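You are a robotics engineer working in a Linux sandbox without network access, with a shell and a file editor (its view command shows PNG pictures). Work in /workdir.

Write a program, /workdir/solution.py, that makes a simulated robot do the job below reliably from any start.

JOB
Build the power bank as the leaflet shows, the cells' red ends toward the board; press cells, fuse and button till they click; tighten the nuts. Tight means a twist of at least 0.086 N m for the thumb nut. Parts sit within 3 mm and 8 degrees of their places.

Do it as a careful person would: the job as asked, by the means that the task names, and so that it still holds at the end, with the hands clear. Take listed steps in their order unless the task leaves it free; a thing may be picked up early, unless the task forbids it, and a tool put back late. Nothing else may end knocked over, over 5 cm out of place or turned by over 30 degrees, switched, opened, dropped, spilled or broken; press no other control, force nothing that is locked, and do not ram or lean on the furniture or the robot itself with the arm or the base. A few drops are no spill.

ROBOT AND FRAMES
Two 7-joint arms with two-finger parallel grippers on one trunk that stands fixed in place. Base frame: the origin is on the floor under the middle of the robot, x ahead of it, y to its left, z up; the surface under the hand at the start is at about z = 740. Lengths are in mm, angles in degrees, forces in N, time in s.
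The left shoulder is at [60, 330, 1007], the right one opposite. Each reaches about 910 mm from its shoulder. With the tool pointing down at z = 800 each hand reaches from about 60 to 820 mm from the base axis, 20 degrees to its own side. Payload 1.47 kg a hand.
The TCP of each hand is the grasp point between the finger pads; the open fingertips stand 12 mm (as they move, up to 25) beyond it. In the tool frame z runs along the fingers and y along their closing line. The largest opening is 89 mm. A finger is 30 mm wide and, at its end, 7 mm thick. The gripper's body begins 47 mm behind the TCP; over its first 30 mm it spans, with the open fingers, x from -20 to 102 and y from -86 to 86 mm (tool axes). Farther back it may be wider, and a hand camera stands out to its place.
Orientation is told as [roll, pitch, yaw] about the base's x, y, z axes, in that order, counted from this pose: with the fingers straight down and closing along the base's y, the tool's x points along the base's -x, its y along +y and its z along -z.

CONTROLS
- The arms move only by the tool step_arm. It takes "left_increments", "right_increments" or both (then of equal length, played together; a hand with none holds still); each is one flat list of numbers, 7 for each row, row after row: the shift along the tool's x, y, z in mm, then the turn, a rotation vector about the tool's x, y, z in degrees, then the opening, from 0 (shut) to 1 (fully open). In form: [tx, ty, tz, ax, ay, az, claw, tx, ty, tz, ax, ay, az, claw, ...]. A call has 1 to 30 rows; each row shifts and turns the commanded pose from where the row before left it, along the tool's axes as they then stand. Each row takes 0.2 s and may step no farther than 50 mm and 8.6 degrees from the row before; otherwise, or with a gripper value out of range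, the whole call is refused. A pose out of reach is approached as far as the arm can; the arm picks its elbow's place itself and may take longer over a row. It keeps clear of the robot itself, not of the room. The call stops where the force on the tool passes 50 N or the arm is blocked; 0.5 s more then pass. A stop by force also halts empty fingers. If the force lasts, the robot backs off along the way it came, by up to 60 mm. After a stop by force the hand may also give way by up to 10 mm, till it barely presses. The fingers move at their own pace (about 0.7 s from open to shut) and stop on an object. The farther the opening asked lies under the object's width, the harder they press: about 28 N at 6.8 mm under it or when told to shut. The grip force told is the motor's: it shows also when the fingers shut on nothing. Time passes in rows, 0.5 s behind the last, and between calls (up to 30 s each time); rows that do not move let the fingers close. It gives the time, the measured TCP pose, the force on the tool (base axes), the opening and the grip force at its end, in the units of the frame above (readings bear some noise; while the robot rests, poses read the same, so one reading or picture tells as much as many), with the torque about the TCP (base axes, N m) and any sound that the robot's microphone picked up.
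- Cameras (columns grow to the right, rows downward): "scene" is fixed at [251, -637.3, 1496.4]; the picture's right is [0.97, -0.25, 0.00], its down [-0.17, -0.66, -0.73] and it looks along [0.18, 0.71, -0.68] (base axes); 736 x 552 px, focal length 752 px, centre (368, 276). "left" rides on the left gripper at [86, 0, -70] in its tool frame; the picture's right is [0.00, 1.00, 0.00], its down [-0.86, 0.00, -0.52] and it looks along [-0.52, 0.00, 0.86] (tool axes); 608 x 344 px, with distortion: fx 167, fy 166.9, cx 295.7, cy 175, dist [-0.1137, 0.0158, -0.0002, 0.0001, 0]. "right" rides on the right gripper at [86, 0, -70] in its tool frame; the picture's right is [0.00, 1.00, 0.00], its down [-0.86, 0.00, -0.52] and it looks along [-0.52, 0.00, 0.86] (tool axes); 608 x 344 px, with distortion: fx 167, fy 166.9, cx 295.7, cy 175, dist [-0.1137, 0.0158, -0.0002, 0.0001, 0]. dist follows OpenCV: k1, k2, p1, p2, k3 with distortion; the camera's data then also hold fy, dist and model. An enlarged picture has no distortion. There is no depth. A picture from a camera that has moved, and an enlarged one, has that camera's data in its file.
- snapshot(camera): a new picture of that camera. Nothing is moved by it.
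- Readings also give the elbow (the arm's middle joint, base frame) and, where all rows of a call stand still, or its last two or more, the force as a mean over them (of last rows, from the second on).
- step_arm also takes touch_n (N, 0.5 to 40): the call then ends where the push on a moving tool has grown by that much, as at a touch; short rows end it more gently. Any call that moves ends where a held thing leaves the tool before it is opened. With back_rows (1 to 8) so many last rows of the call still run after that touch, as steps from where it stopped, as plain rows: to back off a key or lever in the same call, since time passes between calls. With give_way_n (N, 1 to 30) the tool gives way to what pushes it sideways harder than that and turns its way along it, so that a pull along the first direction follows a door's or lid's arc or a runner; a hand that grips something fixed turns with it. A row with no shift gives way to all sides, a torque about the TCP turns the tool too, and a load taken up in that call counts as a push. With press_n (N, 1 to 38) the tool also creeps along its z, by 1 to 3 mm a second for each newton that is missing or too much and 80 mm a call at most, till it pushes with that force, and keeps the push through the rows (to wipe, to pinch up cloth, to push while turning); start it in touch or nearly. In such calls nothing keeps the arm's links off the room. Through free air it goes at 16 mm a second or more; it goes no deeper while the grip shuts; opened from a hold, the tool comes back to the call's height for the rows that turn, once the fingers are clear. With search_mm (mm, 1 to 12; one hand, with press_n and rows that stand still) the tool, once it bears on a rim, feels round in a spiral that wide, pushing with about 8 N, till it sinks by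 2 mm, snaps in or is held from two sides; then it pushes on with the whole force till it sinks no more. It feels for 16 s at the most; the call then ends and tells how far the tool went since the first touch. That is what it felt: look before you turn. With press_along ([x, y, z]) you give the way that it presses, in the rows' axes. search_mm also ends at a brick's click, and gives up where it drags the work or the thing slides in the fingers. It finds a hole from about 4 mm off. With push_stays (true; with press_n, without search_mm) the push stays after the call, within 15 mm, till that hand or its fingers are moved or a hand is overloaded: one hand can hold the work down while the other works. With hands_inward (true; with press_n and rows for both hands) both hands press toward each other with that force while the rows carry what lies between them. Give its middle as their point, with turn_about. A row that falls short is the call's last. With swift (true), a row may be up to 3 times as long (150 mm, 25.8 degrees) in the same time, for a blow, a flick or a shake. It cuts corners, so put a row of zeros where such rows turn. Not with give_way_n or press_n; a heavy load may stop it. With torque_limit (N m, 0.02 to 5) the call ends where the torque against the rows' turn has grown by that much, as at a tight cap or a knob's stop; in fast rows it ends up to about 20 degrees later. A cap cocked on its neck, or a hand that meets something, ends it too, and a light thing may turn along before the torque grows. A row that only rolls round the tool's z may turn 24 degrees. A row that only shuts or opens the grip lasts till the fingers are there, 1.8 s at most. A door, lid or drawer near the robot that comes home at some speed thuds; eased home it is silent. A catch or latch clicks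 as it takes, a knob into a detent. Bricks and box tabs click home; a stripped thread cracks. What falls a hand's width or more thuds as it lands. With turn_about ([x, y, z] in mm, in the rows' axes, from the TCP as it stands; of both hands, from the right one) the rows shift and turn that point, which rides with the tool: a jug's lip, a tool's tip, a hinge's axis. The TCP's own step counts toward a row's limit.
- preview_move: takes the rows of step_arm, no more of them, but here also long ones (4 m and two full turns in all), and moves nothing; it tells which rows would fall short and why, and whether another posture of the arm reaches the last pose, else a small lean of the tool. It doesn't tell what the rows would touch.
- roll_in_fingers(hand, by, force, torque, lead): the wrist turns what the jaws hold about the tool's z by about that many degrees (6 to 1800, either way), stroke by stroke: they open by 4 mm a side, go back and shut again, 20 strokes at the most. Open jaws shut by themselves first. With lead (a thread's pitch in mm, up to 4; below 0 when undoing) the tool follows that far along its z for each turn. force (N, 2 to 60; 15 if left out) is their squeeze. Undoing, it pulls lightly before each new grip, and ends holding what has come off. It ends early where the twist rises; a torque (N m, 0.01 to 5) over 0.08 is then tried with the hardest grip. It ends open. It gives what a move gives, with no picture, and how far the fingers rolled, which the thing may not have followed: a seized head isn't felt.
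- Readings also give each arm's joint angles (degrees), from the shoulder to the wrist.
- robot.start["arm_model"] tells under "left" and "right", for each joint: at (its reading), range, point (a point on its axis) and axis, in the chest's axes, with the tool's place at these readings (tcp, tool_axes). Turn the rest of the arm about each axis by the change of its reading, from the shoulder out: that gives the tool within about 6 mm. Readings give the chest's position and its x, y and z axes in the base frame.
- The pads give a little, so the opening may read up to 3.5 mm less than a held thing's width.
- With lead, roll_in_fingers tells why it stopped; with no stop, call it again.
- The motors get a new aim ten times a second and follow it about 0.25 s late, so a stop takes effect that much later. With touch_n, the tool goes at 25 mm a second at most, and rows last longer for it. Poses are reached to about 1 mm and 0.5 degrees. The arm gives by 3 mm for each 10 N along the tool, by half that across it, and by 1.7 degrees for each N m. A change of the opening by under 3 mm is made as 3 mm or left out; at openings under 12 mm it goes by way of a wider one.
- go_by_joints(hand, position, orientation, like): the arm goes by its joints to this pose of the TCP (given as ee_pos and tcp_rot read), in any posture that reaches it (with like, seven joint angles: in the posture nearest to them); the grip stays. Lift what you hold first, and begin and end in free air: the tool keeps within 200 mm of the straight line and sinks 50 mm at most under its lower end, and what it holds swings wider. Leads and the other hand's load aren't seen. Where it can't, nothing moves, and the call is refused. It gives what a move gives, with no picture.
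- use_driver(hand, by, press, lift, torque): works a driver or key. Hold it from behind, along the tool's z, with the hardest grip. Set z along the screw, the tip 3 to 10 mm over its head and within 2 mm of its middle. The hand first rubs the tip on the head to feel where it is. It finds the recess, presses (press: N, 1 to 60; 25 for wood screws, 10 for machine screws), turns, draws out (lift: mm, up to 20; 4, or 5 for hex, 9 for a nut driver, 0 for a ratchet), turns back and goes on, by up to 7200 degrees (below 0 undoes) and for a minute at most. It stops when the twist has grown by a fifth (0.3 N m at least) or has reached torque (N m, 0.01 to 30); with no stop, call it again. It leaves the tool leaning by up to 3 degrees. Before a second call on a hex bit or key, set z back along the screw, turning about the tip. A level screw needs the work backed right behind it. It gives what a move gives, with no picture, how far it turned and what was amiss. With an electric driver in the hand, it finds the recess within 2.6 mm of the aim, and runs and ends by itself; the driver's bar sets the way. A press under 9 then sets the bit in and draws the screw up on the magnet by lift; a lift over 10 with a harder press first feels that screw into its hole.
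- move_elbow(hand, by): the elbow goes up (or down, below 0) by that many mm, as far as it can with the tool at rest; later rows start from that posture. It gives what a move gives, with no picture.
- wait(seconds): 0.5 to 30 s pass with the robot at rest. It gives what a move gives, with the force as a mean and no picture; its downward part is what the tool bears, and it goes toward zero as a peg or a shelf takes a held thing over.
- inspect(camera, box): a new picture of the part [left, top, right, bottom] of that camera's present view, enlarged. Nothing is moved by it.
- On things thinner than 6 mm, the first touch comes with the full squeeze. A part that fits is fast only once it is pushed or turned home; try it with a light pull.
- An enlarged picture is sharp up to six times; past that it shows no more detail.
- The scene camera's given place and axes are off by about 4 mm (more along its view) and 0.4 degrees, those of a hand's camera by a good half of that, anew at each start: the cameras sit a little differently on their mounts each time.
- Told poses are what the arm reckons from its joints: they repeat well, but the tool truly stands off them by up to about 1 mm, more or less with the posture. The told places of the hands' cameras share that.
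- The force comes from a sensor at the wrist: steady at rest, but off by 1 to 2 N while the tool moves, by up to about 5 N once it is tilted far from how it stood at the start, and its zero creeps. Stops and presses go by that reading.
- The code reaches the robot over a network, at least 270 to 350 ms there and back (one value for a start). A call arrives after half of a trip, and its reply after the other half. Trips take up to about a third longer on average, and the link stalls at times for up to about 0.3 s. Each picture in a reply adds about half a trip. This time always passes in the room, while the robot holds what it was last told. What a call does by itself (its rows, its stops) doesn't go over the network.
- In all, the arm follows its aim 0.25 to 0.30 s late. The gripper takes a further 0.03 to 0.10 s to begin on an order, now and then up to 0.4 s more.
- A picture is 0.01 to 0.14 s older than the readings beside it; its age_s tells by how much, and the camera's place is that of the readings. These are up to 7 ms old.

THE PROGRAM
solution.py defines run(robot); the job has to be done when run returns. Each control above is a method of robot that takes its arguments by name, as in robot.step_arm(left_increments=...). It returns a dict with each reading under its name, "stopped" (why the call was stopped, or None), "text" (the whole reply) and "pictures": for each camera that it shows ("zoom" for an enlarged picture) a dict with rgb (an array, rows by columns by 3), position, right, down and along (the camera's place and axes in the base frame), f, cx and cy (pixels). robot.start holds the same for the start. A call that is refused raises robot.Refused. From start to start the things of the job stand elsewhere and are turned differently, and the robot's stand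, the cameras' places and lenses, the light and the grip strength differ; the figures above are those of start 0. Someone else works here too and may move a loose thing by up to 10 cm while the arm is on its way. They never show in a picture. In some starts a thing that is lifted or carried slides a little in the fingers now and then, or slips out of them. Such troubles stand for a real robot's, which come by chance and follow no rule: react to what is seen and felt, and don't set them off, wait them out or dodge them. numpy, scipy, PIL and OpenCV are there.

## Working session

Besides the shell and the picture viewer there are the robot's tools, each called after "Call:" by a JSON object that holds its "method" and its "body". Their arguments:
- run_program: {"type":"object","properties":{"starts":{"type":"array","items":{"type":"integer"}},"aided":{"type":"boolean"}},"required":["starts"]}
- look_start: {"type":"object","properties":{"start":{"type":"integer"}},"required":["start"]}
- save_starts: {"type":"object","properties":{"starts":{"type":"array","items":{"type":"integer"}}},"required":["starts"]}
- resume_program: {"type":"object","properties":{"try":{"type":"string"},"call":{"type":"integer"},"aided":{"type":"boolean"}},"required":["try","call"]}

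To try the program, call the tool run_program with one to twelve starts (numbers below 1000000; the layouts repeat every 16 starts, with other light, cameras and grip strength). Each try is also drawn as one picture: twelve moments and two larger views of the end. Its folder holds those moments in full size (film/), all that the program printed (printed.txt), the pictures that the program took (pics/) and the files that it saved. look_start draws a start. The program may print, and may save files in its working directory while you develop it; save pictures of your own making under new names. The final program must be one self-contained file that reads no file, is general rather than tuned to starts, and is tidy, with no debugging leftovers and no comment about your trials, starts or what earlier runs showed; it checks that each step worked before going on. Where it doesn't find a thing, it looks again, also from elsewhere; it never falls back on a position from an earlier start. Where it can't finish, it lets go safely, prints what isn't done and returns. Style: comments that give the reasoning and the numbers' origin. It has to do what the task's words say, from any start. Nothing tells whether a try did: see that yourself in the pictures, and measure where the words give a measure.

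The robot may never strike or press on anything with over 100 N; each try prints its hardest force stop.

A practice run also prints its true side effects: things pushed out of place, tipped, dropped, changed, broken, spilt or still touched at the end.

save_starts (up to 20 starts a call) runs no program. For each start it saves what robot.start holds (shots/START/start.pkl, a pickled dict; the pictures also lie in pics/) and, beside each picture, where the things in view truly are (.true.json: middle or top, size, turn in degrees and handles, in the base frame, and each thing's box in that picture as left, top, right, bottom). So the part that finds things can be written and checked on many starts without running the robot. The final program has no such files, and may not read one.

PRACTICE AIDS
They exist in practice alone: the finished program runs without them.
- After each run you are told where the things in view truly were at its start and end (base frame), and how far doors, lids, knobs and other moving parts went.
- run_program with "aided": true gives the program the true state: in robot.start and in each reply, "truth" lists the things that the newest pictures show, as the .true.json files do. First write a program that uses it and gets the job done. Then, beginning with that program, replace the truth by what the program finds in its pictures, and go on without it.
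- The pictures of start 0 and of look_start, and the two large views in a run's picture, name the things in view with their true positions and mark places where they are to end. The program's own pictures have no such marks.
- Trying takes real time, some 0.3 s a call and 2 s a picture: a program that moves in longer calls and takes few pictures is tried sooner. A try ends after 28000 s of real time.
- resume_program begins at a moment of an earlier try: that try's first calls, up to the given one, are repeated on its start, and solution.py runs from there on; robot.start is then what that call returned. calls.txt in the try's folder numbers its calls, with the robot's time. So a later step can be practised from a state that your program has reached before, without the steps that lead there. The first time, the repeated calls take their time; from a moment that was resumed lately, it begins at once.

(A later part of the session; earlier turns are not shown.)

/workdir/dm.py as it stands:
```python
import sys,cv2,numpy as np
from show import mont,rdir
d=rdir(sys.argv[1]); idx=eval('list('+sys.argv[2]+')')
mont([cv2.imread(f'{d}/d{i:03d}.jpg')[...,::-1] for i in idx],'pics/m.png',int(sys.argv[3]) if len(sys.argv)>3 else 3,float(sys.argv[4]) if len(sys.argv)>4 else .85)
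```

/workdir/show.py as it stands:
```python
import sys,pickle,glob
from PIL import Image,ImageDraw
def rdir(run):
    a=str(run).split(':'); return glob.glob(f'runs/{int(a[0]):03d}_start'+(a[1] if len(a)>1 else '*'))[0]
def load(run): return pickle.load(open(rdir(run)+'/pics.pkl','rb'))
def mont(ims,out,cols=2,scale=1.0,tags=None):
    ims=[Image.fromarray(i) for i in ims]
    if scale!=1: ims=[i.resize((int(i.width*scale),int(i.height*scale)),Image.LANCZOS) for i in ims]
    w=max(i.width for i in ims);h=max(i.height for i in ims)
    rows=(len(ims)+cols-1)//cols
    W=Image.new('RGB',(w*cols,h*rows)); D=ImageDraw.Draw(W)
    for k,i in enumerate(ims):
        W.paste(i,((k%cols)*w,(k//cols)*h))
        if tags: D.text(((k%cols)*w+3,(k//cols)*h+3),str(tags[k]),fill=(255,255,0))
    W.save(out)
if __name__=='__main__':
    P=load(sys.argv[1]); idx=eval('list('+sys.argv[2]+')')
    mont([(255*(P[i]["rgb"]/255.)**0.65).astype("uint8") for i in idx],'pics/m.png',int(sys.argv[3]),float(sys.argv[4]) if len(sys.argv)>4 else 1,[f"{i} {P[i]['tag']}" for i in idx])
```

View /workdir/pics/m.png

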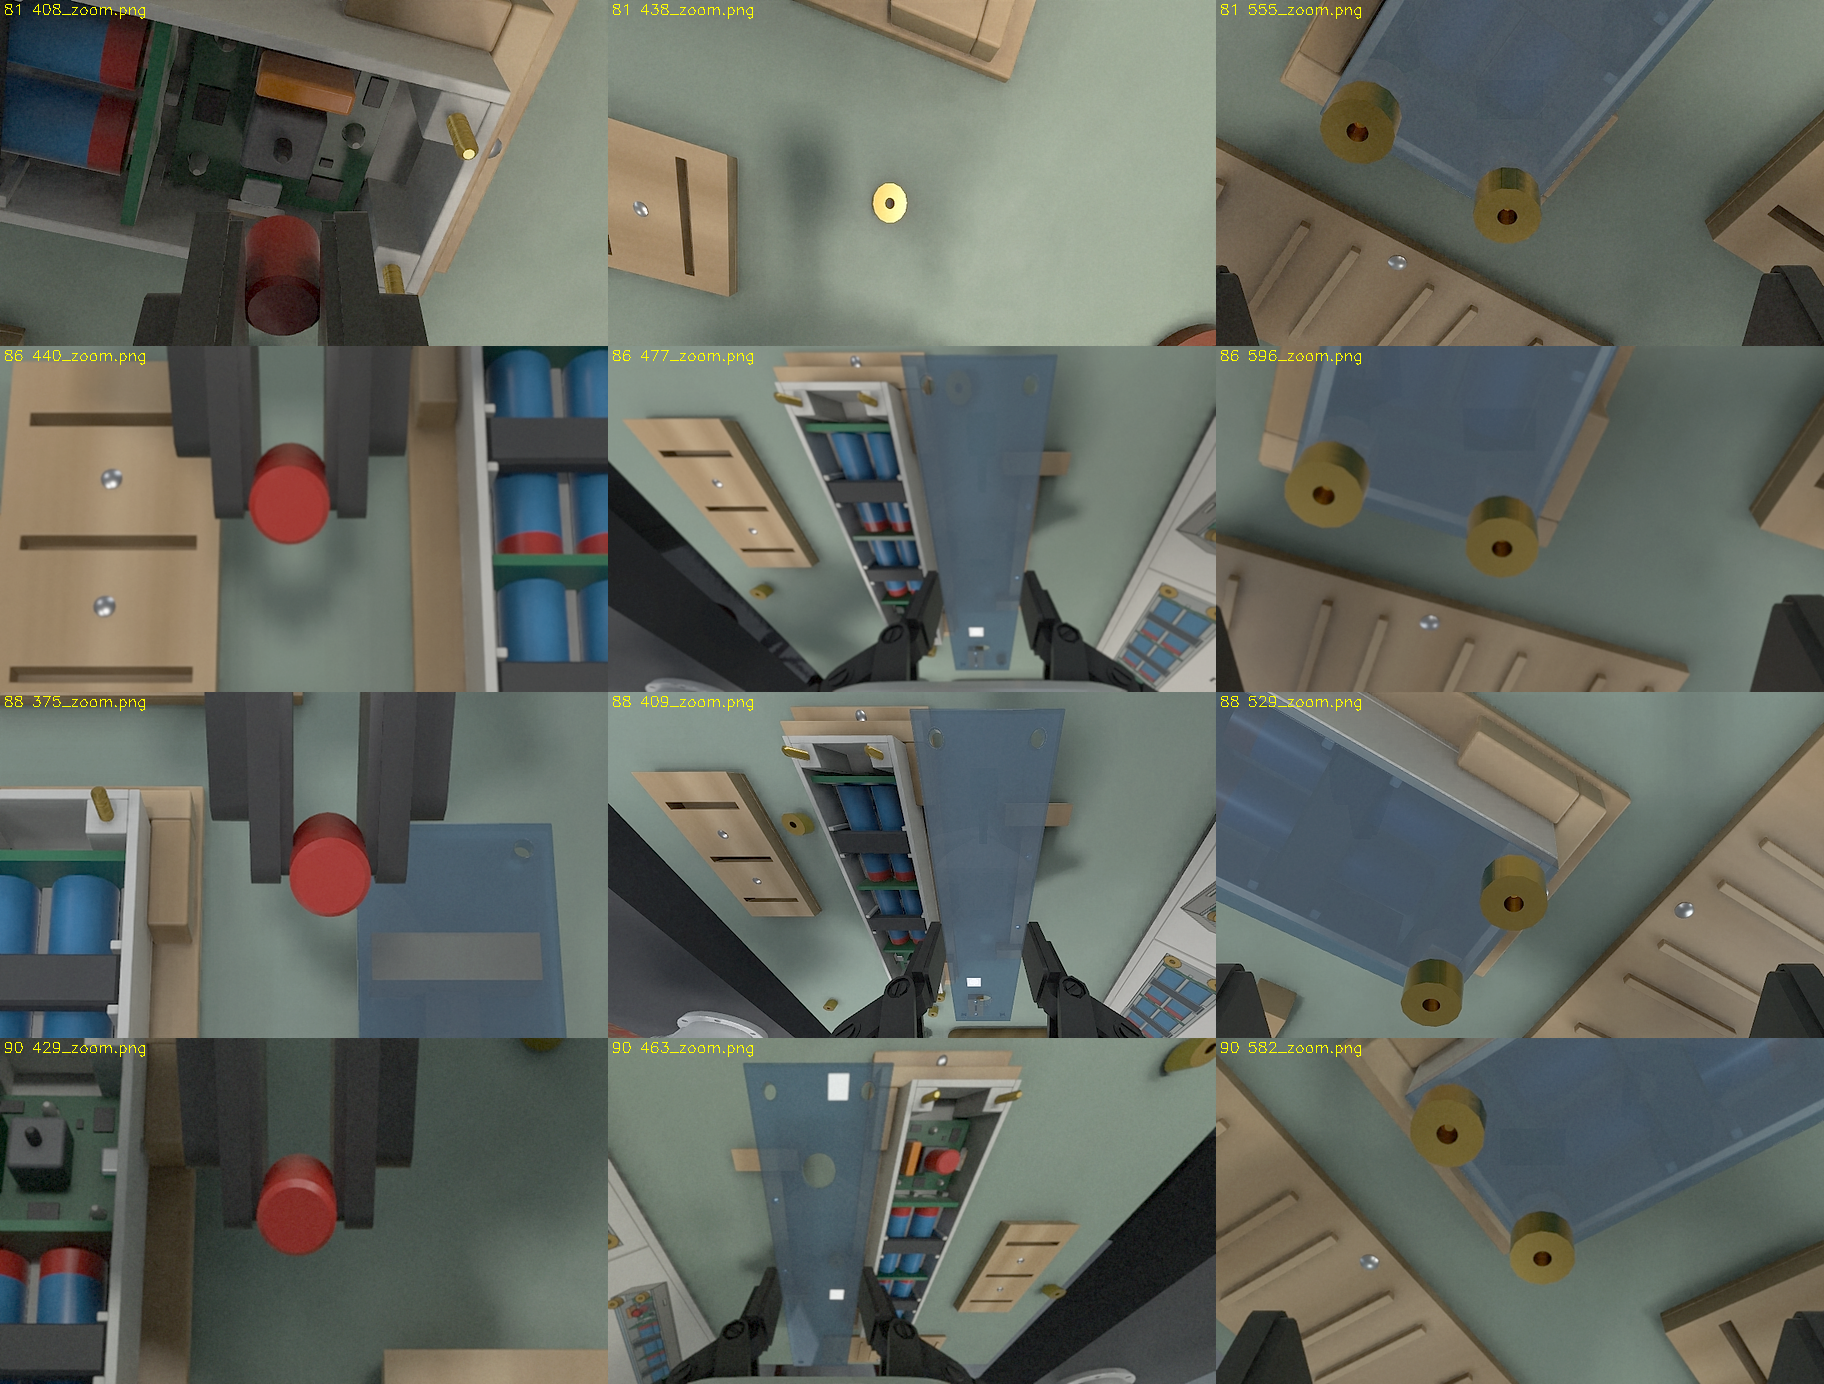

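```bash
cd /workdir && cat lg.sh; for s in 56 59 63 57 61; do echo "=== $s"; grep -nE "====|INJECTED|SETBACK|GAVE|@ plan|@ spot|@ measure|@ sight|@ in hand|@ lowered|@ set down|@ drag" runs/038_start$s/log.txt | cut -c1-150 | awk 'BEGIN{p=""}{k=$0; sub(/^[0-9]+:/,"",k); if(k!=p)print; p=k}' | head -50; done 2>&1 | head -150
```

```text
#!/bin/bash
# lg.sh run[:start] from_step to_step
d=$(python3 -c "from show import rdir; print(rdir('$1'))")
awk -v a="${2:--1}" -v b="${3:-99}" 'BEGIN{s=-1} /^==== step/{s=$3} s>=a && s<=b' $d/log.txt | grep -v "look left\|look right" | sed -E "s/ \| (left|right) joints allow[^|]*//; s/(left|right) joints allow[^|]*//; s/\{'touch_n': 3\}/T3/; s/, / /g" | cut -c1-${W:-230}
=== 56
44:==== step 0 contact plate call 38 t117.4 cpu 37
49:  @ spot contact plate [327.87  -5.22 754.64  -0.01  -0.01  -0.13] 0.89 [d001]
50:  @ spot contact plate [327.87  -5.22 754.64  -0.01  -0.01  -0.13] 0.89 [d002]
51:  @ plan left seat 0.2 12.5 [327.87  -5.22 784.81] 179.87 
54:  @ measure [327.96  -5.33 754.82  -0.02   0.02  -0.08] [327.97  -5.34 754.82  -0.02   0.02  -0.05] 0.96 0.79 [d003]
55:  @ plan left seat 0.2 12.5 [327.98  -5.33 784.98] 179.95 
63:INJECTED DROP contact plate 7.4 [457.55 -91.27 842.58]
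64:  @ SETBACK it slipped out of the fingers 
69:  @ spot contact plate [457.39 -87.78 765.19  -0.     0.    -5.03] 0.38 [d004]
70:  @ spot contact plate [457.39 -87.78 765.19  -0.     0.    -5.03] 0.38 [d005]
71:  @ spot contact plate [457.4  -89.67 764.71  -0.    -0.     0.68] 0.36 [d006]
72:  @ spot contact plate [457.4  -89.67 764.71  -0.    -0.     0.68] 0.36 [d007]
73:  @ spot contact plate [459.43 -87.08 754.39  -0.    -0.01  -3.67] 0.38 [d008]
74:  @ spot contact plate [459.43 -87.08 754.39  -0.    -0.01  -3.67] 0.38 [d009]
75:  @ spot contact plate [457.88 -84.36 765.38   0.01   0.01 164.39] 0.38 [d010]
76:  @ spot contact plate [457.88 -84.36 765.38   0.01   0.01 164.39] 0.38 [d011]
77:  @ spot contact plate [460.48 -81.23 754.48   0.01   0.01 164.36] 0.38 [d012]
78:  @ spot contact plate [460.48 -81.23 754.48   0.01   0.01 164.36] 0.38 [d013]
94:  @ spot contact plate [456.48 -87.72 773.78   1.22  32.91  -2.37] 0.58 [d014]
95:  @ spot contact plate [456.48 -87.72 773.78   1.22  32.91  -2.37] 0.58 [d015]
96:  @ plan left seat 0.43 12.5 [472.85 -88.67 799.1 ] 177.74 
99:  @ measure [456.78 -87.45 773.23   1.09  33.45  -2.36] [456.18 -87.41 773.23   1.08  33.45  -2.34] 0.95 0.62 [d016]
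100:  @ plan left seat 0.44 12.5 [472.8  -88.3  798.39] 177.72 
105:  @ SETBACK the left arm fell short 
107:  @ set down [ 390.   -290.    751.4     0.     -0.     17.82] 
117:  @ spot contact plate [ 391.2  -290.14  749.77    0.01   -0.     17.87] 0.52 [d017]
118:  @ spot contact plate [ 391.2  -290.14  749.77    0.01   -0.     17.87] 0.52 [d018]
119:  @ plan right seat 0.16 12.5 [ 391.2  -290.14  779.94] -162.13 
122:  @ measure [ 391.2  -290.    754.3     0.06    0.01   17.65] [ 391.28 -289.98  754.29    0.07    0.01   17.63] 0.64 0.78 [d019]
123:  @ plan right seat 0.16 12.5 [ 391.3  -290.01  784.46] -162.37 
131:  @ in hand [ -0.47   0.    29.84 180.     0.     0.31] [  -0.45    0.44   33.35 -180.     -0.01   -0.31] 0.47 [d020]
132:  @ sight [457.97 -44.64 740.12  -0.01   0.01   0.46] 0.28 [d021]
133:  @ SETBACK its seat could not be made out 
134:  @ set down [ 600.   -210.    751.     -0.      0.     -0.04] 
143:  @ spot contact plate [ 599.71 -210.47  749.72   -0.      0.01   -0.05] 0.55 [d022]
144:  @ spot contact plate [ 599.71 -210.47  749.72   -0.      0.01   -0.05] 0.55 [d023]
145:  @ plan right seat 0.06 12.5 [ 599.71 -210.47  779.89] 179.95 
148:  @ measure [ 599.7  -210.52  753.41    0.08   -0.04   -0.09] [ 599.99 -210.52  753.41    0.1    -0.04   -0.11] 0.71 0.91 [d024]
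149:  @ plan right seat 0.06 12.5 [ 599.97 -210.57  783.58] 179.89 
157:  @ in hand [ -0.04   0.    29.91 180.     0.    -0.04] [ -0.13   0.07  32.77 179.99  -0.02  -0.05] 0.58 [d025]
158:  @ sight [456.97 -45.12 740.47  -0.02   0.     0.49] 0.23 [d026]
159:  @ SETBACK its seat could not be made out 
160:  @ set down [ 590.   -260.    751.      0.     -0.     79.97] 
169:  @ spot contact plate [ 590.47 -260.06  749.49    0.01    0.01   80.13] 0.63 [d027]
170:  @ spot contact plate [ 590.47 -260.06  749.49    0.01    0.01   80.13] 0.63 [d028]
171:  @ plan right seat 0.18 12.5 [ 590.47 -260.06  779.66] -99.87 
174:  @ measure [ 590.87 -259.94  749.41    0.03    0.04   80.02] [ 590.94 -259.71  749.41    0.04    0.05   80.05] 0.9 0.96 [d029]
175:  @ plan right seat 0.18 12.5 [ 590.97 -259.7   779.58] -99.95 
183:  @ in hand [ -0.15   0.    30.23   0.   179.89   0.  ] [ -0.32  -0.01  27.5    0.01 179.9    0.01] 0.65 [d030]
184:  @ sight [457.91 -44.58 740.41  -0.02   0.01   0.54] 0.25 [d031]
=== 59
41:==== step 0 contact plate call 35 t108.5 cpu 37
47:  @ spot contact plate [326.97 185.44 754.92   0.01  -0.01  -0.1 ] 0.84 [d001]
48:  @ spot contact plate [326.97 185.44 754.92   0.01  -0.01  -0.1 ] 0.84 [d002]
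49:  @ plan right seat 0.25 12.5 [326.97 185.44 785.09] 179.9 
52:  @ measure [326.94 185.38 754.82  -0.04   0.    -0.11] [326.95 185.37 754.82  -0.05   0.    -0.11] 0.95 0.84 [d003]
53:  @ plan right seat 0.25 12.5 [326.95 185.39 784.99] 179.89 
61:INJECTED DROP contact plate 3.77 [457.1   60.12 842.53]
62:  @ SETBACK it slipped out of the fingers 
67:  @ spot contact plate [454.98  71.17 762.3   82.12  21.34 -21.1 ] 0.64 [d004]
68:  @ spot contact plate [454.98  71.17 762.3   82.12  21.34 -21.1 ] 0.64 [d005]
69:  @ plan right shift 11.88 33.0 [466.24  73.66 783.89] 178.57 [d006]
72:  @ measure [455.31  71.55 762.64  87.64  18.86 -22.15] [455.49  71.78 762.64  87.5   19.37 -21.63] 0.71 0.45 [d007]
73:  @ plan right shift 4.27 33.0 [466.3   71.97 784.61] 178.25 [d008]
78:  @ set down [370.   -70.   741.36  21.86 115.57 115.57] 
87:  @ spot contact plate [371.18 -70.86 741.13  21.94 115.46 115.57] 0.63 [d009]
88:  @ spot contact plate [371.18 -70.86 741.13  21.94 115.46 115.57] 0.63 [d010]
89:  @ plan left turn 0.78 58.0 [367.13 -81.11 763.31] 68.49 
95:  @ spot contact plate [370.97 -71.15 741.61  21.72 115.64 115.66] 0.7 [d011]
96:  @ spot contact plate [370.97 -71.15 741.61  21.72 115.64 115.66] 0.7 [d012]
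97:  @ plan left turn 0.18 58.0 [366.97 -81.4  763.8 ] 68.72 
100:  @ measure [370.88 -71.25 741.51  21.55 114.91 116.33] [370.84 -71.34 741.57  21.57 114.82 116.37] 0.71 0.84 [d013]
101:  @ plan left turn 0.18 58.0 [366.74 -81.87 763.61] 68.73 
123:  @ in hand [ -0.28   0.    30.   180.    -0.     0.11] [ -0.47   0.31  28.24 180.     0.01   0.08] 0.69 [d016]
124:  @ sight [456.77 104.74 741.4   -0.02  -0.01  -0.1 ] 0.26 [d017]
125:  @ SETBACK its seat could not be made out 
126:  @ set down [330.   -30.   751.81  -0.     0.   119.89] 
135:  @ spot contact plate [331.57 -29.43 751.86   0.01  -0.   115.13] 0.4 [d018]
136:  @ spot contact plate [331.57 -29.43 751.86   0.01  -0.   115.13] 0.4 [d019]
137:  @ plan right seat 0.23 12.5 [331.57 -29.43 782.02] -64.87 
140:  @ measure [331.4  -29.43 754.84   0.     0.03 116.24] [331.68 -29.73 754.84  -0.     0.02 115.94] 0.46 0.65 [d020]
141:  @ plan right seat 0.24 12.5 [331.69 -29.72 785.  ] -64.06 
149:  @ in hand [  -0.29   -0.     30.81    0.   -179.83   -0.  ] [  -0.18    0.13   32.02    0.01 -179.85   -0.01] 0.51 [d021]
150:  @ sight [456.9  105.31 741.61  -0.03  -0.02  -0.17] 0.3 [d022]
153:  @ lowered -0.15 [-0.33  0.38  0.15] 
158:  @ sight [457.79 105.62 739.96  -0.03  -0.05  -0.26] 0.68 [d023]
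160:==== step 1 contact plate call 116 t317.3 cpu 83
165:  @ spot contact plate [326.78 145.16 754.79   0.    -0.02  -0.07] 0.87 [d025]
166:  @ spot contact plate [326.78 145.16 754.79   0.    -0.02  -0.07] 0.87 [d026]
167:  @ plan right seat 0.28 12.5 [326.77 145.15 784.96] 179.93 
170:  @ measure [326.92 145.23 754.92   0.01   0.03  -0.1 ] [326.93 145.24 754.92   0.01   0.03  -0.11] 0.94 0.85 [d027]
171:  @ plan right seat 0.28 12.5 [326.95 145.23 785.09] 179.89 
179:INJECTED DROP contact plate 6.13 [458.31 129.84 842.8 ]
180:  @ SETBACK it slipped out of the fingers 
185:  @ spot contact plate [439.2  116.37 741.35   0.21 127.19 127.18] 0.61 [d028]
186:  @ spot contact plate [439.2  116.37 741.35   0.21 127.19 127.18] 0.61 [d029]
187:  @ spot contact plate [458.73 129.06 754.83   0.     0.01   0.47] 0.28 [d030]
188:  @ spot contact plate [458.73 129.06 754.83   0.     0.01   0.47] 0.28 [d031]
189:  @ spot contact plate [466.45 137.61 754.83  -0.     0.    51.28] 0.3 [d032]
190:  @ spot contact plate [466.45 137.61 754.83  -0.     0.    51.28] 0.3 [d033]
206:  @ spot contact plate [ 463.5   129.69  787.12    0.02    0.02 -179.97] 0.44 [d034]
=== 63
40:==== step 0 contact plate call 34 t103.3 cpu 35
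46:  @ spot contact plate [ 277.89  145.74  755.26    0.03   -0.   -179.84] 0.88 [d001]
47:  @ spot contact plate [ 277.89  145.74  755.26    0.03   -0.   -179.84] 0.88 [d002]
48:  @ plan right seat 0.19 12.5 [277.89 145.74 785.42] -179.84 
51:  @ measure [ 277.88  145.82  755.45   -0.06   -0.12 -179.89] [ 277.87  145.83  755.46   -0.07   -0.13 -179.89] 0.95 0.79 [d003]
52:  @ plan right seat 0.19 12.5 [277.9  145.87 785.62] -179.89 
60:INJECTED DROP contact plate 27.86 [407.79  59.91 841.9 ]
61:  @ SETBACK it slipped out of the fingers 
66:  @ spot contact plate [405.96  59.71 754.68  -0.    -0.     0.98] 0.37 [d004]
67:  @ spot contact plate [405.96  59.71 754.68  -0.    -0.     0.98] 0.37 [d005]
68:  @ spot contact plate [402.69  58.53 754.8   -0.01   0.    37.39] 0.24 [d006]
69:  @ spot contact plate [402.69  58.53 754.8   -0.01   0.    37.39] 0.24 [d007]
70:  @ spot contact plate [385.65  59.89 788.24  -0.     0.     1.91] 0.28 [d008]
71:  @ spot contact plate [385.65  59.89 788.24  -0.     0.     1.91] 0.28 [d009]
87:  @ spot contact plate [407.51  60.48 766.05   2.02 -28.36   0.84] 0.41 [d010]
88:  @ spot contact plate [407.51  60.48 766.05   2.02 -28.36   0.84] 0.41 [d011]
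89:  @ spot contact plate [ 411.52   60.48  786.6    -0.      0.   -179.8 ] 0.43 [d012]
90:  @ spot contact plate [ 411.52   60.48  786.6    -0.      0.   -179.8 ] 0.43 [d013]
91:  @ spot contact plate [404.41  60.54 754.81  -0.01   0.     0.8 ] 0.28 [d014]
92:  @ spot contact plate [404.41  60.54 754.81  -0.01   0.     0.8 ] 0.28 [d015]
93:  @ spot contact plate [385.09  60.35 787.    -0.01   0.     0.01] 0.4 [d016]
94:  @ spot contact plate [385.09  60.35 787.    -0.01   0.     0.01] 0.4 [d017]
99:  @ spot contact plate [277.53 185.59 754.74  -0.03  -0.01   0.13] 0.89 [d018]
100:  @ spot contact plate [277.53 185.59 754.74  -0.03  -0.01   0.13] 0.89 [d019]
105:  @ spot contact plate [277.63 185.46 755.13   0.02  -0.01  -0.01] 0.7 [d020]
106:  @ spot contact plate [277.63 185.46 755.13   0.02  -0.01  -0.01] 0.7 [d021]
107:  @ plan right seat 0.22 12.5 [277.63 185.45 785.3 ] 179.99 
110:  @ measure [277.72 185.49 754.91  -0.12   0.04  -0.6 ] [277.75 185.51 754.92  -0.13   0.04  -0.69] 0.85 0.82 [d022]
111:  @ plan right seat 0.23 12.5 [277.77 185.58 785.08] 179.31 
119:  @ in hand [  0.39   0.    30.4  180.     0.     0.05] [  0.43  -0.31  30.62 179.99  -0.01   0.09] 0.58 [d023]
120:  @ sight [408.06 105.99 739.9   -0.07  -0.     0.03] 0.68 [d024]
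123:  @ lowered 48.23 [ -0.06  -1.61 -48.23] 
126:  @ in hand [  0.43  -0.31  30.62 179.99  -0.01   0.09] [  0.49  -0.38  30.51 179.98  -0.     0.15] 0.64 [d025]
127:  @ sight [407.84 105.86 739.82  -0.1    0.03   0.04] 0.67 [d026]
130:  @ lowered 48.58 [  0.59   0.14 -48.58] 
133:  @ in hand [  0.49  -0.38  30.51 179.98  -0.     0.15] [  0.58  -0.43  30.43 179.98   0.02   0.18] 0.67 [d027]
134:  @ sight [408.23 105.84 739.83  -0.12   0.04   0.05] 0.66 [d028]
137:  @ lowered 48.64 [  0.48  -0.17 -48.64] 
140:  @ in hand [  0.58  -0.43  30.43 179.98   0.02   0.18] [  0.63  -0.4   30.35 179.98   0.03   0.22] 0.66 [d029]
141:  @ sight [407.94 105.98 739.8   -0.14   0.05   0.08] 0.69 [d030]
144:  @ lowered 48.54 [  0.81  -1.07 -48.54] 
147:  @ in hand [  0.63  -0.4   30.35 179.98   0.03   0.22] [  0.71  -0.43  30.24 179.98   0.04   0.25] 0.68 [d031]
148:  @ sight [408.1  106.1  739.88  -0.16   0.06   0.07] 0.69 [d032]
151:  @ lowered 48.85 [ -0.06   0.73 -48.85] 
154:  @ in hand [  0.71  -0.43  30.24 179.98   0.04   0.25] [  0.71  -0.42  30.24 179.98   0.06   0.25] 0.7 [d033]
155:  @ sight [408.19 105.99 739.62  -0.17   0.08   0.07] 0.69 [d034]
158:  @ lowered 48.81 [  1.41  -0.94 -48.81] 
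```

```bash
cd /workdir && python3 dm.py 38:56 '[16,21,26,31]' 2 1 && cp pics/m.png pics/a.png && python3 dm.py 38:59 '[17,22,23,24]' 2 1 && python3 -c "
import cv2,numpy as np
cv2.imwrite('pics/m.png',np.vstack([cv2.imread('pics/a.png'),cv2.imread('pics/m.png')]))"; sed -n 96,110p runs/038_start56/log.txt | cut -c1-330; cat runs/038_start56/printed.txt | tail -5
```

```text
  @ plan left seat 0.43 12.5 [472.85 -88.67 799.1 ] 177.74 
#71 t201.5 l 13  [494.9, -89.7, 833.9] [-0.6, -32.8, 177.6] F [0.8, 1.0, 0.8] w 12.4 J3 25 J7 41 left joints allow a turn about the tool's z of: [220.0, -140.0]
#72 look left
  @ measure [456.78 -87.45 773.23   1.09  33.45  -2.36] [456.18 -87.41 773.23   1.08  33.45  -2.34] 0.95 0.62 [d016]
  @ plan left seat 0.44 12.5 [472.8  -88.3  798.39] 177.72 
#73 t204.5 l 1  [493.8, -89.5, 830.3] [-0.2, -33.5, 177.4] F [0.9, 0.8, 0.4] w 12.4 J3 25 J7 41 left joints allow a turn about the tool's z of: [220.0, -140.0]
#74 t207.6 l 11 {'touch_n': 3} [472.2, -88.6, 797.8] [-0.3, -33.6, 178.0] F [1.2, 0.4, 0.5] w 12.4 J3 26 J7 41 left joints allow a turn about the tool's z of: [230.0, -140.0]
#75 t208.9 l 1  [472.2, -88.6, 797.9] [-0.3, -33.6, 177.9] F [0.9, 0.0, 0.4] w 2.8 J3 26 J7 41 left joints allow a turn about the tool's z of: [230.0, -140.0]
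#76 t210.6 l 4  [496.2, -88.8, 836.2] [-0.3, -33.5, 177.9] F [1.0, 0.7, 0.5] w 2.8 J3 24 J7 41 left hand out of reach, approached as far as the arm can: row 4 (row 4: the arm is stretched; short by 16.0 mm and 0.0 degrees) | left joints allow a turn about the tool's z of: [220.0, -140.0]
  @ SETBACK the left arm fell short 
#77 t212.0 l 1  [495.0, -87.7, 847.7] [-0.2, -33.5, 177.9] F [1.2, 1.0, 0.0] w 2.8 J3 21 J7 41 left joints allow a turn about the tool's z of: [210.0, 0.0]
  @ set down [ 390.   -290.    751.4     0.     -0.     17.82] 
#78 t214.7 l 8  [389.8, -289.8, 841.3] [0.0, 0.1, -162.2] F [0.1, 0.3, 0.0] w 2.8 J3 11 J7 83 left joints allow a turn about the tool's z of: [270.0, -100.0]
#79 t219.9 l 21 {'touch_n': 3} [390.7, -290.2, 779.4] [0.0, 0.1, -162.2] F [-0.1, 0.1, 0.4] w 2.8 J3 10 J7 84 left joints allow a turn about the tool's z of: [270.0, -100.0] | stopped in row 21 (left hand): TOUCH
#80 t221.2 l 1  [390.7, -290.2, 779.4] [-0.1, 0.1, -162.2] F [0.1, 0.2, 0.1] w 12.8 J3 10 J7 84 left joints allow a turn about the tool's z of: [270.0, -100.0]
contact plate: its seat could not be made out
contact plate: its seat could not be made out
GAVE UP contact plate dev: step too long
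Stopped: dev: step too long.
Not done: contact plate, contact plate, contact plate.
```

View /workdir/pics/m.png

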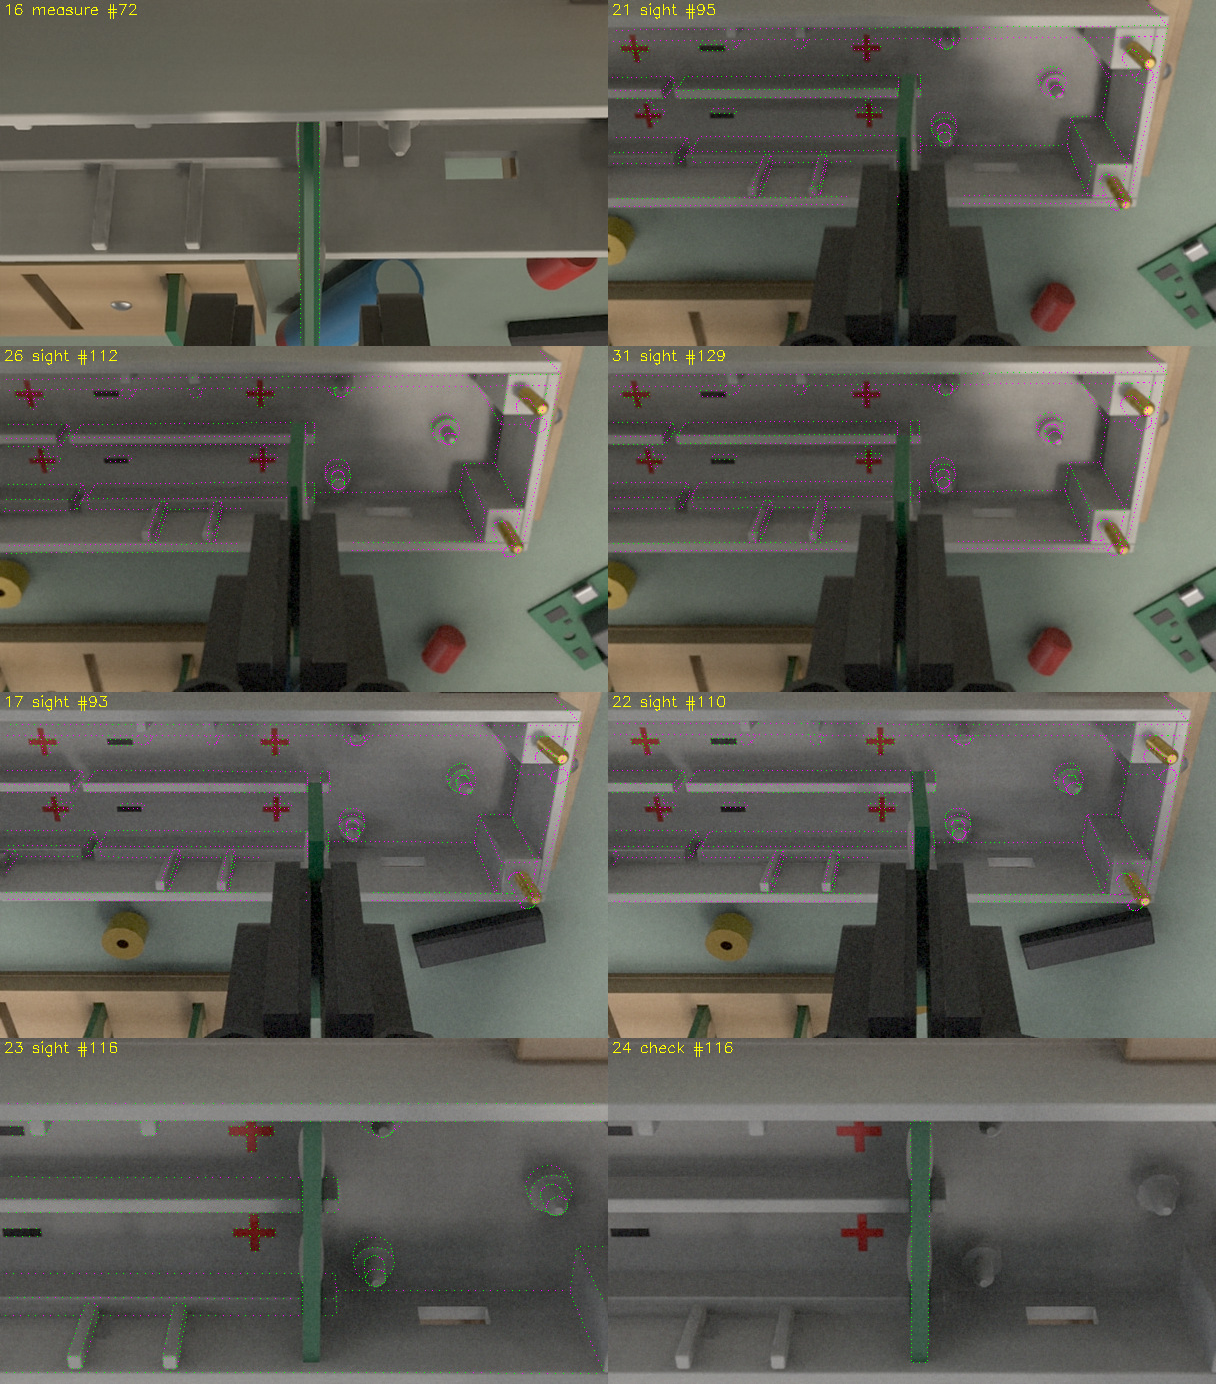

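```bash
cd /workdir && for s in 57 61; do echo "=== $s"; grep -nE "====|INJECTED|SETBACK|GAVE|@ plan|@ measure|@ lowered|@ set down|@ drag|TOUCH" runs/038_start$s/log.txt | sed -E "s/(left|right) joints allow[^|]*//" | cut -c1-190 | awk 'BEGIN{p=""}{k=$0; sub(/^[0-9]+:/,"",k); if(k!=p)print; p=k}' | head -60; done 2>&1 | head -130
```

```text
=== 57
23:#21 t53.2 r 14 {'touch_n': 3} [431.6, 79.6, 801.1] [0.2, 0.0, -179.8] F [0.7, 0.3, 0.7] w 0.0 J3 -4 J7 46 | stopped in row 12 (right hand): TOUCH
37:#33 t99.9 l 14 {'touch_n': 3} [431.3, 79.0, 801.4] [0.2, -0.1, -179.5] F [-0.1, 0.5, -0.1] w 0.0 J3 22 J7 40 | stopped in row 12 (left hand): TOUCH
40:==== step 0 contact plate call 34 t101.0 cpu 35
48:  @ plan right seat 0.16 12.5 [328.02 135.6  786.17] -179.55 
51:  @ measure [327.74 134.95 754.64   0.09   0.16   0.31] [327.74 134.96 754.64   0.08   0.16   0.31] 0.95 0.8 [d003]
52:  @ plan right seat 0.16 12.5 [327.82 134.92 784.81] -179.69 
60:INJECTED DROP contact plate 24.52 [457.84   9.17 842.27]
61:  @ SETBACK it slipped out of the fingers 
76:  @ plan right shift 20.18 27.2 [450.57 -25.59 783.48] 171.5 [d010]
79:  @ measure [457.45 -27.47 761.7  -11.58 115.49 107.93] [457.51 -27.49 761.7  -11.6  115.51 107.96] 0.72 0.85 [d011]
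80:  @ plan right shift 18.18 27.2 [458.09 -26.65 788.13] 170.96 [d012]
82:#60 t169.2 r 14 {'touch_n': 3} [451.8, -24.8, 804.6] [2.2, 21.3, 171.1] F [-0.1, 0.0, 0.3] w 27.5 J3 -34 J7 73 | stopped in row 7 (right hand): TOUCH
83:  @ SETBACK the fingers met something on the way down 
91:  @ plan right shift 23.88 27.2 [458.   -26.28 787.63] 172.19 [d015]
94:  @ measure [457.6  -28.13 760.31 -11.38 118.34 106.32] [457.68 -28.17 760.33 -11.39 118.33 106.3 ] 0.69 0.85 [d016]
95:  @ plan right shift 25.78 27.2 [458.71 -26.3  786.69] 171.95 [d017]
97:#69 t188.4 r 14 {'touch_n': 3} [453.1, -23.5, 803.2] [4.6, 20.4, 171.7] F [-0.4, 0.4, 0.4] w 27.3 J3 -40 J7 66 | stopped in row 7 (right hand): TOUCH
98:  @ SETBACK the fingers met something on the way down 
106:  @ plan right shift 23.77 27.2 [476.28 -28.24 795.33] 173.47 [d020]
109:  @ measure [456.76 -27.67 760.92 -12.55 119.27 107.1 ] [456.81 -27.71 760.93 -12.62 119.28 107.12] 0.69 0.83 [d021]
110:  @ plan right turn 25.38 52.2 [447.88 -35.78 782.58] 81.8 [d022]
113:  @ measure [457.1  -27.55 761.34 -13.19 118.38 107.21] [457.14 -27.57 761.35 -13.18 118.38 107.21] 0.86 0.67 [d023]
114:  @ plan right shift 24.37 27.2 [476.56 -27.92 794.85] 173.36 [d024]
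119:  @ measure [457.3  -27.42 761.37 -13.04 118.29 107.79] [457.36 -27.44 761.36 -13.07 118.29 107.79] 0.68 0.82 [d025]
120:  @ plan right shift 24.47 27.2 [476.95 -27.91 794.76] 173.45 [d026]
122:#84 t226.3 r 13 {'touch_n': 3} [471.9, -25.7, 809.8] [4.1, 20.6, 173.5] F [-0.2, 1.4, 0.4] w 27.5 J3 24 J7 86 | stopped in row 6 (right hand): TOUCH
123:  @ SETBACK the fingers met something on the way down 
131:  @ plan right turn 23.27 52.2 [448.53 -34.36 783.12] 82.71 [d029]
134:  @ measure [457.44 -26.88 760.98 -12.58 123.9  103.36] [457.47 -26.91 760.98 -12.65 123.91 103.41] 0.62 0.72 [d030]
135:  @ plan right turn 22.38 52.2 [448.93 -33.4  783.3 ] 81.82 [d031]
137:#93 t247.3 r 14 {'touch_n': 3} [445.0, -30.1, 797.9] [-20.0, 9.3, 82.0] F [-0.1, -0.2, 0.1] w 51.9 J3 10 J7 175 | stopped in row 8 (right hand): TOUCH
138:  @ SETBACK the fingers met something on the way down 
146:  @ plan right shift 27.03 52.2 [451.97 -14.25 781.03] -95.83 [d034]
149:  @ measure [458.05 -26.58 760.43 -13.36 122.49 106.98] [458.1  -26.59 760.41 -13.41 122.5  107.01] 0.74 0.71 [d035]
150:  @ plan right shift 28.17 27.2 [450.51 -23.03 783.41] 175.84 [d036]
153:  @ measure [458.39 -26.71 760.67 -12.85 123.4  106.23] [458.44 -26.76 760.66 -12.86 123.39 106.2 ] 0.76 0.85 [d037]
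154:  @ plan right shift 28.17 27.2 [451.01 -22.84 783.66] 175.75 [d038]
156:#104 t274.3 r 14 {'touch_n': 3} [451.4, -20.9, 788.0] [7.9, 18.6, 175.7] F [0.0, -0.2, -0.1] w 26.8 J3 6 J7 82 | stopped in row 10 (right hand): TOUCH
157:  @ SETBACK the fingers met something on the way down 
165:  @ plan right shift 26.54 52.2 [451.14 -14.04 781.22] -95.4 [d041]
168:  @ measure [457.31 -26.3  760.89 -13.48 123.16 107.08] [457.36 -26.32 760.87 -13.54 123.17 107.1 ] 0.75 0.63 [d042]
169:  @ plan right turn 28.66 52.2 [449.46 -33.88 783.09] 83.98 [d043]
172:  @ measure [457.84 -26.64 760.36 -13.34 122.46 107.19] [457.83 -26.68 760.39 -13.32 122.45 107.19] 0.82 0.7 [d044]
173:  @ plan right shift 29.13 52.2 [452.09 -13.63 780.11] -96.41 [d045]
176:  @ measure [457.32 -26.31 760.7  -13.34 123.23 107.08] [457.35 -26.32 760.69 -13.41 123.25 107.11] 0.75 0.72 [d046]
177:  @ plan right turn 28.86 52.2 [449.49 -33.87 782.93] 83.96 [d047]
179:#117 t315.8 r 14 {'touch_n': 3} [445.2, -31.4, 799.4] [-18.5, 7.2, 83.9] F [-0.8, -0.5, 0.9] w 52.8 J3 -6 J7 166 | stopped in row 7 (right hand): TOUCH
180:  @ SETBACK the fingers met something on the way down 
188:  @ plan right shift 28.23 52.2 [451.75 -13.13 781.13] -95.83 [d050]
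191:  @ measure [457.91 -26.28 760.86 -13.74 124.9  104.37] [457.91 -26.18 760.86 -14.15 125.02 104.57] 0.64 0.67 [d051]
192:  @ plan right shift 29.56 27.2 [469.21 -22.67 790.18] 176.91 [d052]
195:  @ measure [457.92 -26.61 760.61 -13.03 124.4  106.01] [457.95 -26.62 760.6  -13.05 124.41 106.01] 0.73 0.83 [d053]
196:  @ plan right shift 30.03 52.2 [452.44 -13.06 780.05] -96.3 [d054]
199:  @ measure [457.75 -26.23 760.75   6.   124.42 124.45] [457.76 -26.18 760.74   6.35 124.23 124.28] 0.31 0.7 [d055]
200:  @ plan right turn 16.88 58.0 [456.63 -37.13 782.93] 84.13 [d056]
205:  @ SETBACK the right arm fell short 
216:  @ plan right shift 25.54 52.2 [451.41 -13.95 781.77] -95.04 [d059]
219:  @ measure [457.84 -26.09 761.29 -15.2  120.45 108.72] [457.85 -25.68 761.32 -15.86 120.68 109.01] 0.54 0.56 [d060]
220:  @ plan right shift 29.14 52.2 [451.35 -13.31 781.25] -94.85 [d061]
222:#144 t388.3 r 14 {'touch_n': 3} [447.9, -12.0, 790.5] [19.6, -5.0, -95.0] F [-1.4, -1.2, 1.9] w 52.8 J3 18 J7 -4 | stopped in row 9 (right hand): TOUCH
=== 61
25:#23 t59.3 r 14 {'touch_n': 3} [531.1, -21.1, 801.4] [0.1, 0.0, -179.5] F [-0.5, 0.2, 0.8] w 0.0 J3 14 J7 40 | stopped in row 11 (right hand): TOUCH
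39:#35 t105.8 l 14 {'touch_n': 3} [531.5, -20.8, 801.7] [0.1, -0.2, -179.8] F [0.2, -0.4, 0.7] w 0.0 J3 24 J7 48 | stopped in row 12 (left hand): TOUCH
42:==== step 0 contact plate call 36 t107.1 cpu 36
49:  @ plan left seat 0.27 12.5 [428.33  -4.81 784.95] 179.92 
52:  @ measure [428.32  -4.82 754.88   0.08   0.07   0.68] [428.33  -4.82 754.88   0.1    0.08   0.78] 0.81 0.73 [d003]
53:  @ plan left seat 0.28 12.5 [428.37  -4.87 785.05] -179.22 
61:INJECTED DROP contact plate 4.0 [558.58 -90.56 842.01]
62:  @ SETBACK it slipped out of the fingers 
114:  @ plan right seat 0.11 12.5 [427.46  36.12 784.59] -179.75 
117:  @ measure [427.77  36.07 754.49  -0.05   0.03   0.17] [427.81  36.06 754.49  -0.05   0.03   0.17] 0.94 0.8 [d028]
118:  @ plan right seat 0.11 12.5 [427.83  36.09 784.65] -179.83 
129:#87 t218.9 r 18 {'touch_n': 3} [558.5, -89.9, 832.9] [0.2, 0.0, -179.9] F [-0.6, 0.4, 1.1] w 2.6 J3 -3 J7 25 | stopped in row 3 (right hand): TOUCH
130:  @ lowered 40.05 [  0.66  -0.25 -40.05] 
137:#92 t224.8 r 19 {'touch_n': 3} [557.1, -90.9, 832.6] [0.1, -0.5, -179.9] F [-0.4, -0.1, 0.1] w 2.6 J3 -3 J7 24 | stopped in row 3 (right hand): TOUCH
138:  @ lowered 39.59 [ -0.62   0.78 -39.59] 
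145:#97 t231.0 r 19 {'touch_n': 3} [559.0, -90.5, 823.6] [-0.3, 0.1, -179.4] F [-0.2, 0.1, 0.2] w 2.6 J3 -3 J7 24 | stopped in row 5 (right hand): TOUCH
146:  @ lowered 31.8 [  0.28   0.16 -31.8 ] 
153:#102 t237.6 r 18 {'touch_n': 3} [557.5, -89.9, 822.4] [0.0, -0.3, -179.7] F [-0.3, 0.0, 0.2] w 2.6 J3 -3 J7 24 | stopped in row 5 (right hand): TOUCH
154:  @ lowered 29.1 [  0.16  -0.4  -29.1 ] 
161:#107 t245.5 r 19 {'touch_n': 3} [558.5, -91.1, 801.5] [0.0, -0.3, -179.6] F [-0.4, 0.0, 0.9] w 2.6 J3 -2 J7 24 | stopped in row 13 (right hand): TOUCH
162:  @ lowered 8.18 [ 0.42  0.08 -8.18] 
169:#112 t252.1 r 18 {'touch_n': 3} [558.3, -89.2, 817.5] [0.1, 0.3, 179.8] F [-0.6, 0.0, 0.5] w 2.6 J3 -2 J7 25 | stopped in row 6 (right hand): TOUCH
170:  @ lowered 24.29 [ -0.35  -0.02 -24.29] 
177:#117 t258.6 r 18 {'touch_n': 3} [560.0, -90.2, 819.0] [0.0, -0.1, -179.7] F [-0.6, 0.1, 1.3] w 2.6 J3 -2 J7 24 | stopped in row 6 (right hand): TOUCH
178:  @ lowered 25.9 [ -0.05   0.38 -25.9 ] 
185:#122 t267.7 r 19 {'touch_n': 3} [557.5, -89.3, 792.1] [0.1, -0.3, -179.7] F [0.2, 0.3, 0.8] w 2.6 J3 -2 J7 25 | stopped in row 19 (right hand): TOUCH
186:  @ lowered -0.0 [ 0.11 -0.58  0.  ] 
193:==== step 1 contact plate call 126 t271.9 cpu 80
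200:  @ plan right seat 0.14 12.5 [427.62 -43.88 784.88] -179.73 
203:  @ measure [427.72 -43.86 754.59  -0.02   0.02   0.2 ] [427.75 -43.85 754.59  -0.03   0.02   0.19] 0.95 0.78 [d049]
204:  @ plan right seat 0.14 12.5 [427.76 -43.84 784.76] -179.81 
212:INJECTED DROP contact plate 11.3 [558.5  -18.76 842.37]
213:  @ SETBACK it slipped out of the fingers 
230:  @ plan right shift 16.53 58.0 [560.08 -58.37 784.84] -179.63 [d058]
234:#151 t322.2 r 15 {'touch_n': 3} [570.1, -59.4, 808.2] [-0.5, -25.7, -179.8] F [0.5, -0.2, -0.4] w 57.8 J3 2 J7 22 | stopped in row 6 (right hand): TOUCH
235:  @ SETBACK the fingers met something on the way down 
243:  @ plan right shift 19.74 54.6 [568.86 -58.29 780.7 ] -179.68 [d061]
247:#160 t338.6 r 16 {'touch_n': 3} [578.6, -59.1, 803.7] [-0.5, -24.5, -179.6] F [0.2, 0.2, 0.4] w 54.8 J3 2 J7 21 | stopped in row 8 (right hand): TOUCH
248:  @ SETBACK the fingers met something on the way down 
348:  @ plan right shift 22.57 52.2 [569.52 -57.66 780.54] 179.43 [d100]
352:#225 t592.0 r 16 {'touch_n': 3} [581.1, -58.2, 804.6] [1.5, -27.5, 179.2] F [0.2, -0.7, -0.1] w 52.8 J3 -6 J7 20 | stopped in row 8 (right hand): TOUCH
353:  @ SETBACK the fingers met something on the way down 
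363:  @ plan right shift 19.45 33.0 [569.04 -68.27 783.98] -89.97 [d105]
366:  @ measure [569.19 -58.13 759.72  69.37 -69.21 -69.24] [569.23 -58.04 759.72  69.4  -69.17 -69.22] 0.48 0.54 [d106]
367:  @ plan right shift 19.55 33.0 [569.25 -68.07 784.19] -89.87 [d107]
369:#234 t618.8 r 13 {'touch_n': 3} [568.7, -68.8, 799.9] [-0.1, 0.1, -89.7] F [-0.2, 0.0, -0.6] w 32.7 J3 6 J7 -60 | stopped in row 7 (right hand): TOUCH
370:  @ SETBACK the fingers met something on the way down 
401:  @ plan right shift 29.38 33.0 [577.73 -28.69 779.06] -89.79 [d118]
404:  @ measure [567.45 -58.65 756.55  47.67 -47.79 -80.17] [567.53 -58.63 756.56  47.69 -47.76 -80.11] 0.72 0.61 [d119]
405:  @ plan right shift 28.66 52.2 [560.61 -58.56 785.62] -179.82 [d120]
409:#260 t718.6 r 15 {'touch_n': 3} [567.9, -58.6, 800.5] [0.3, -28.8, -179.9] F [0.4, -0.5, 0.0] w 52.8 J3 0 J7 21 | stopped in row 8 (right hand): TOUCH
410:  @ SETBACK the fingers met something on the way down 
412:GAVE UP dev: step too long
```

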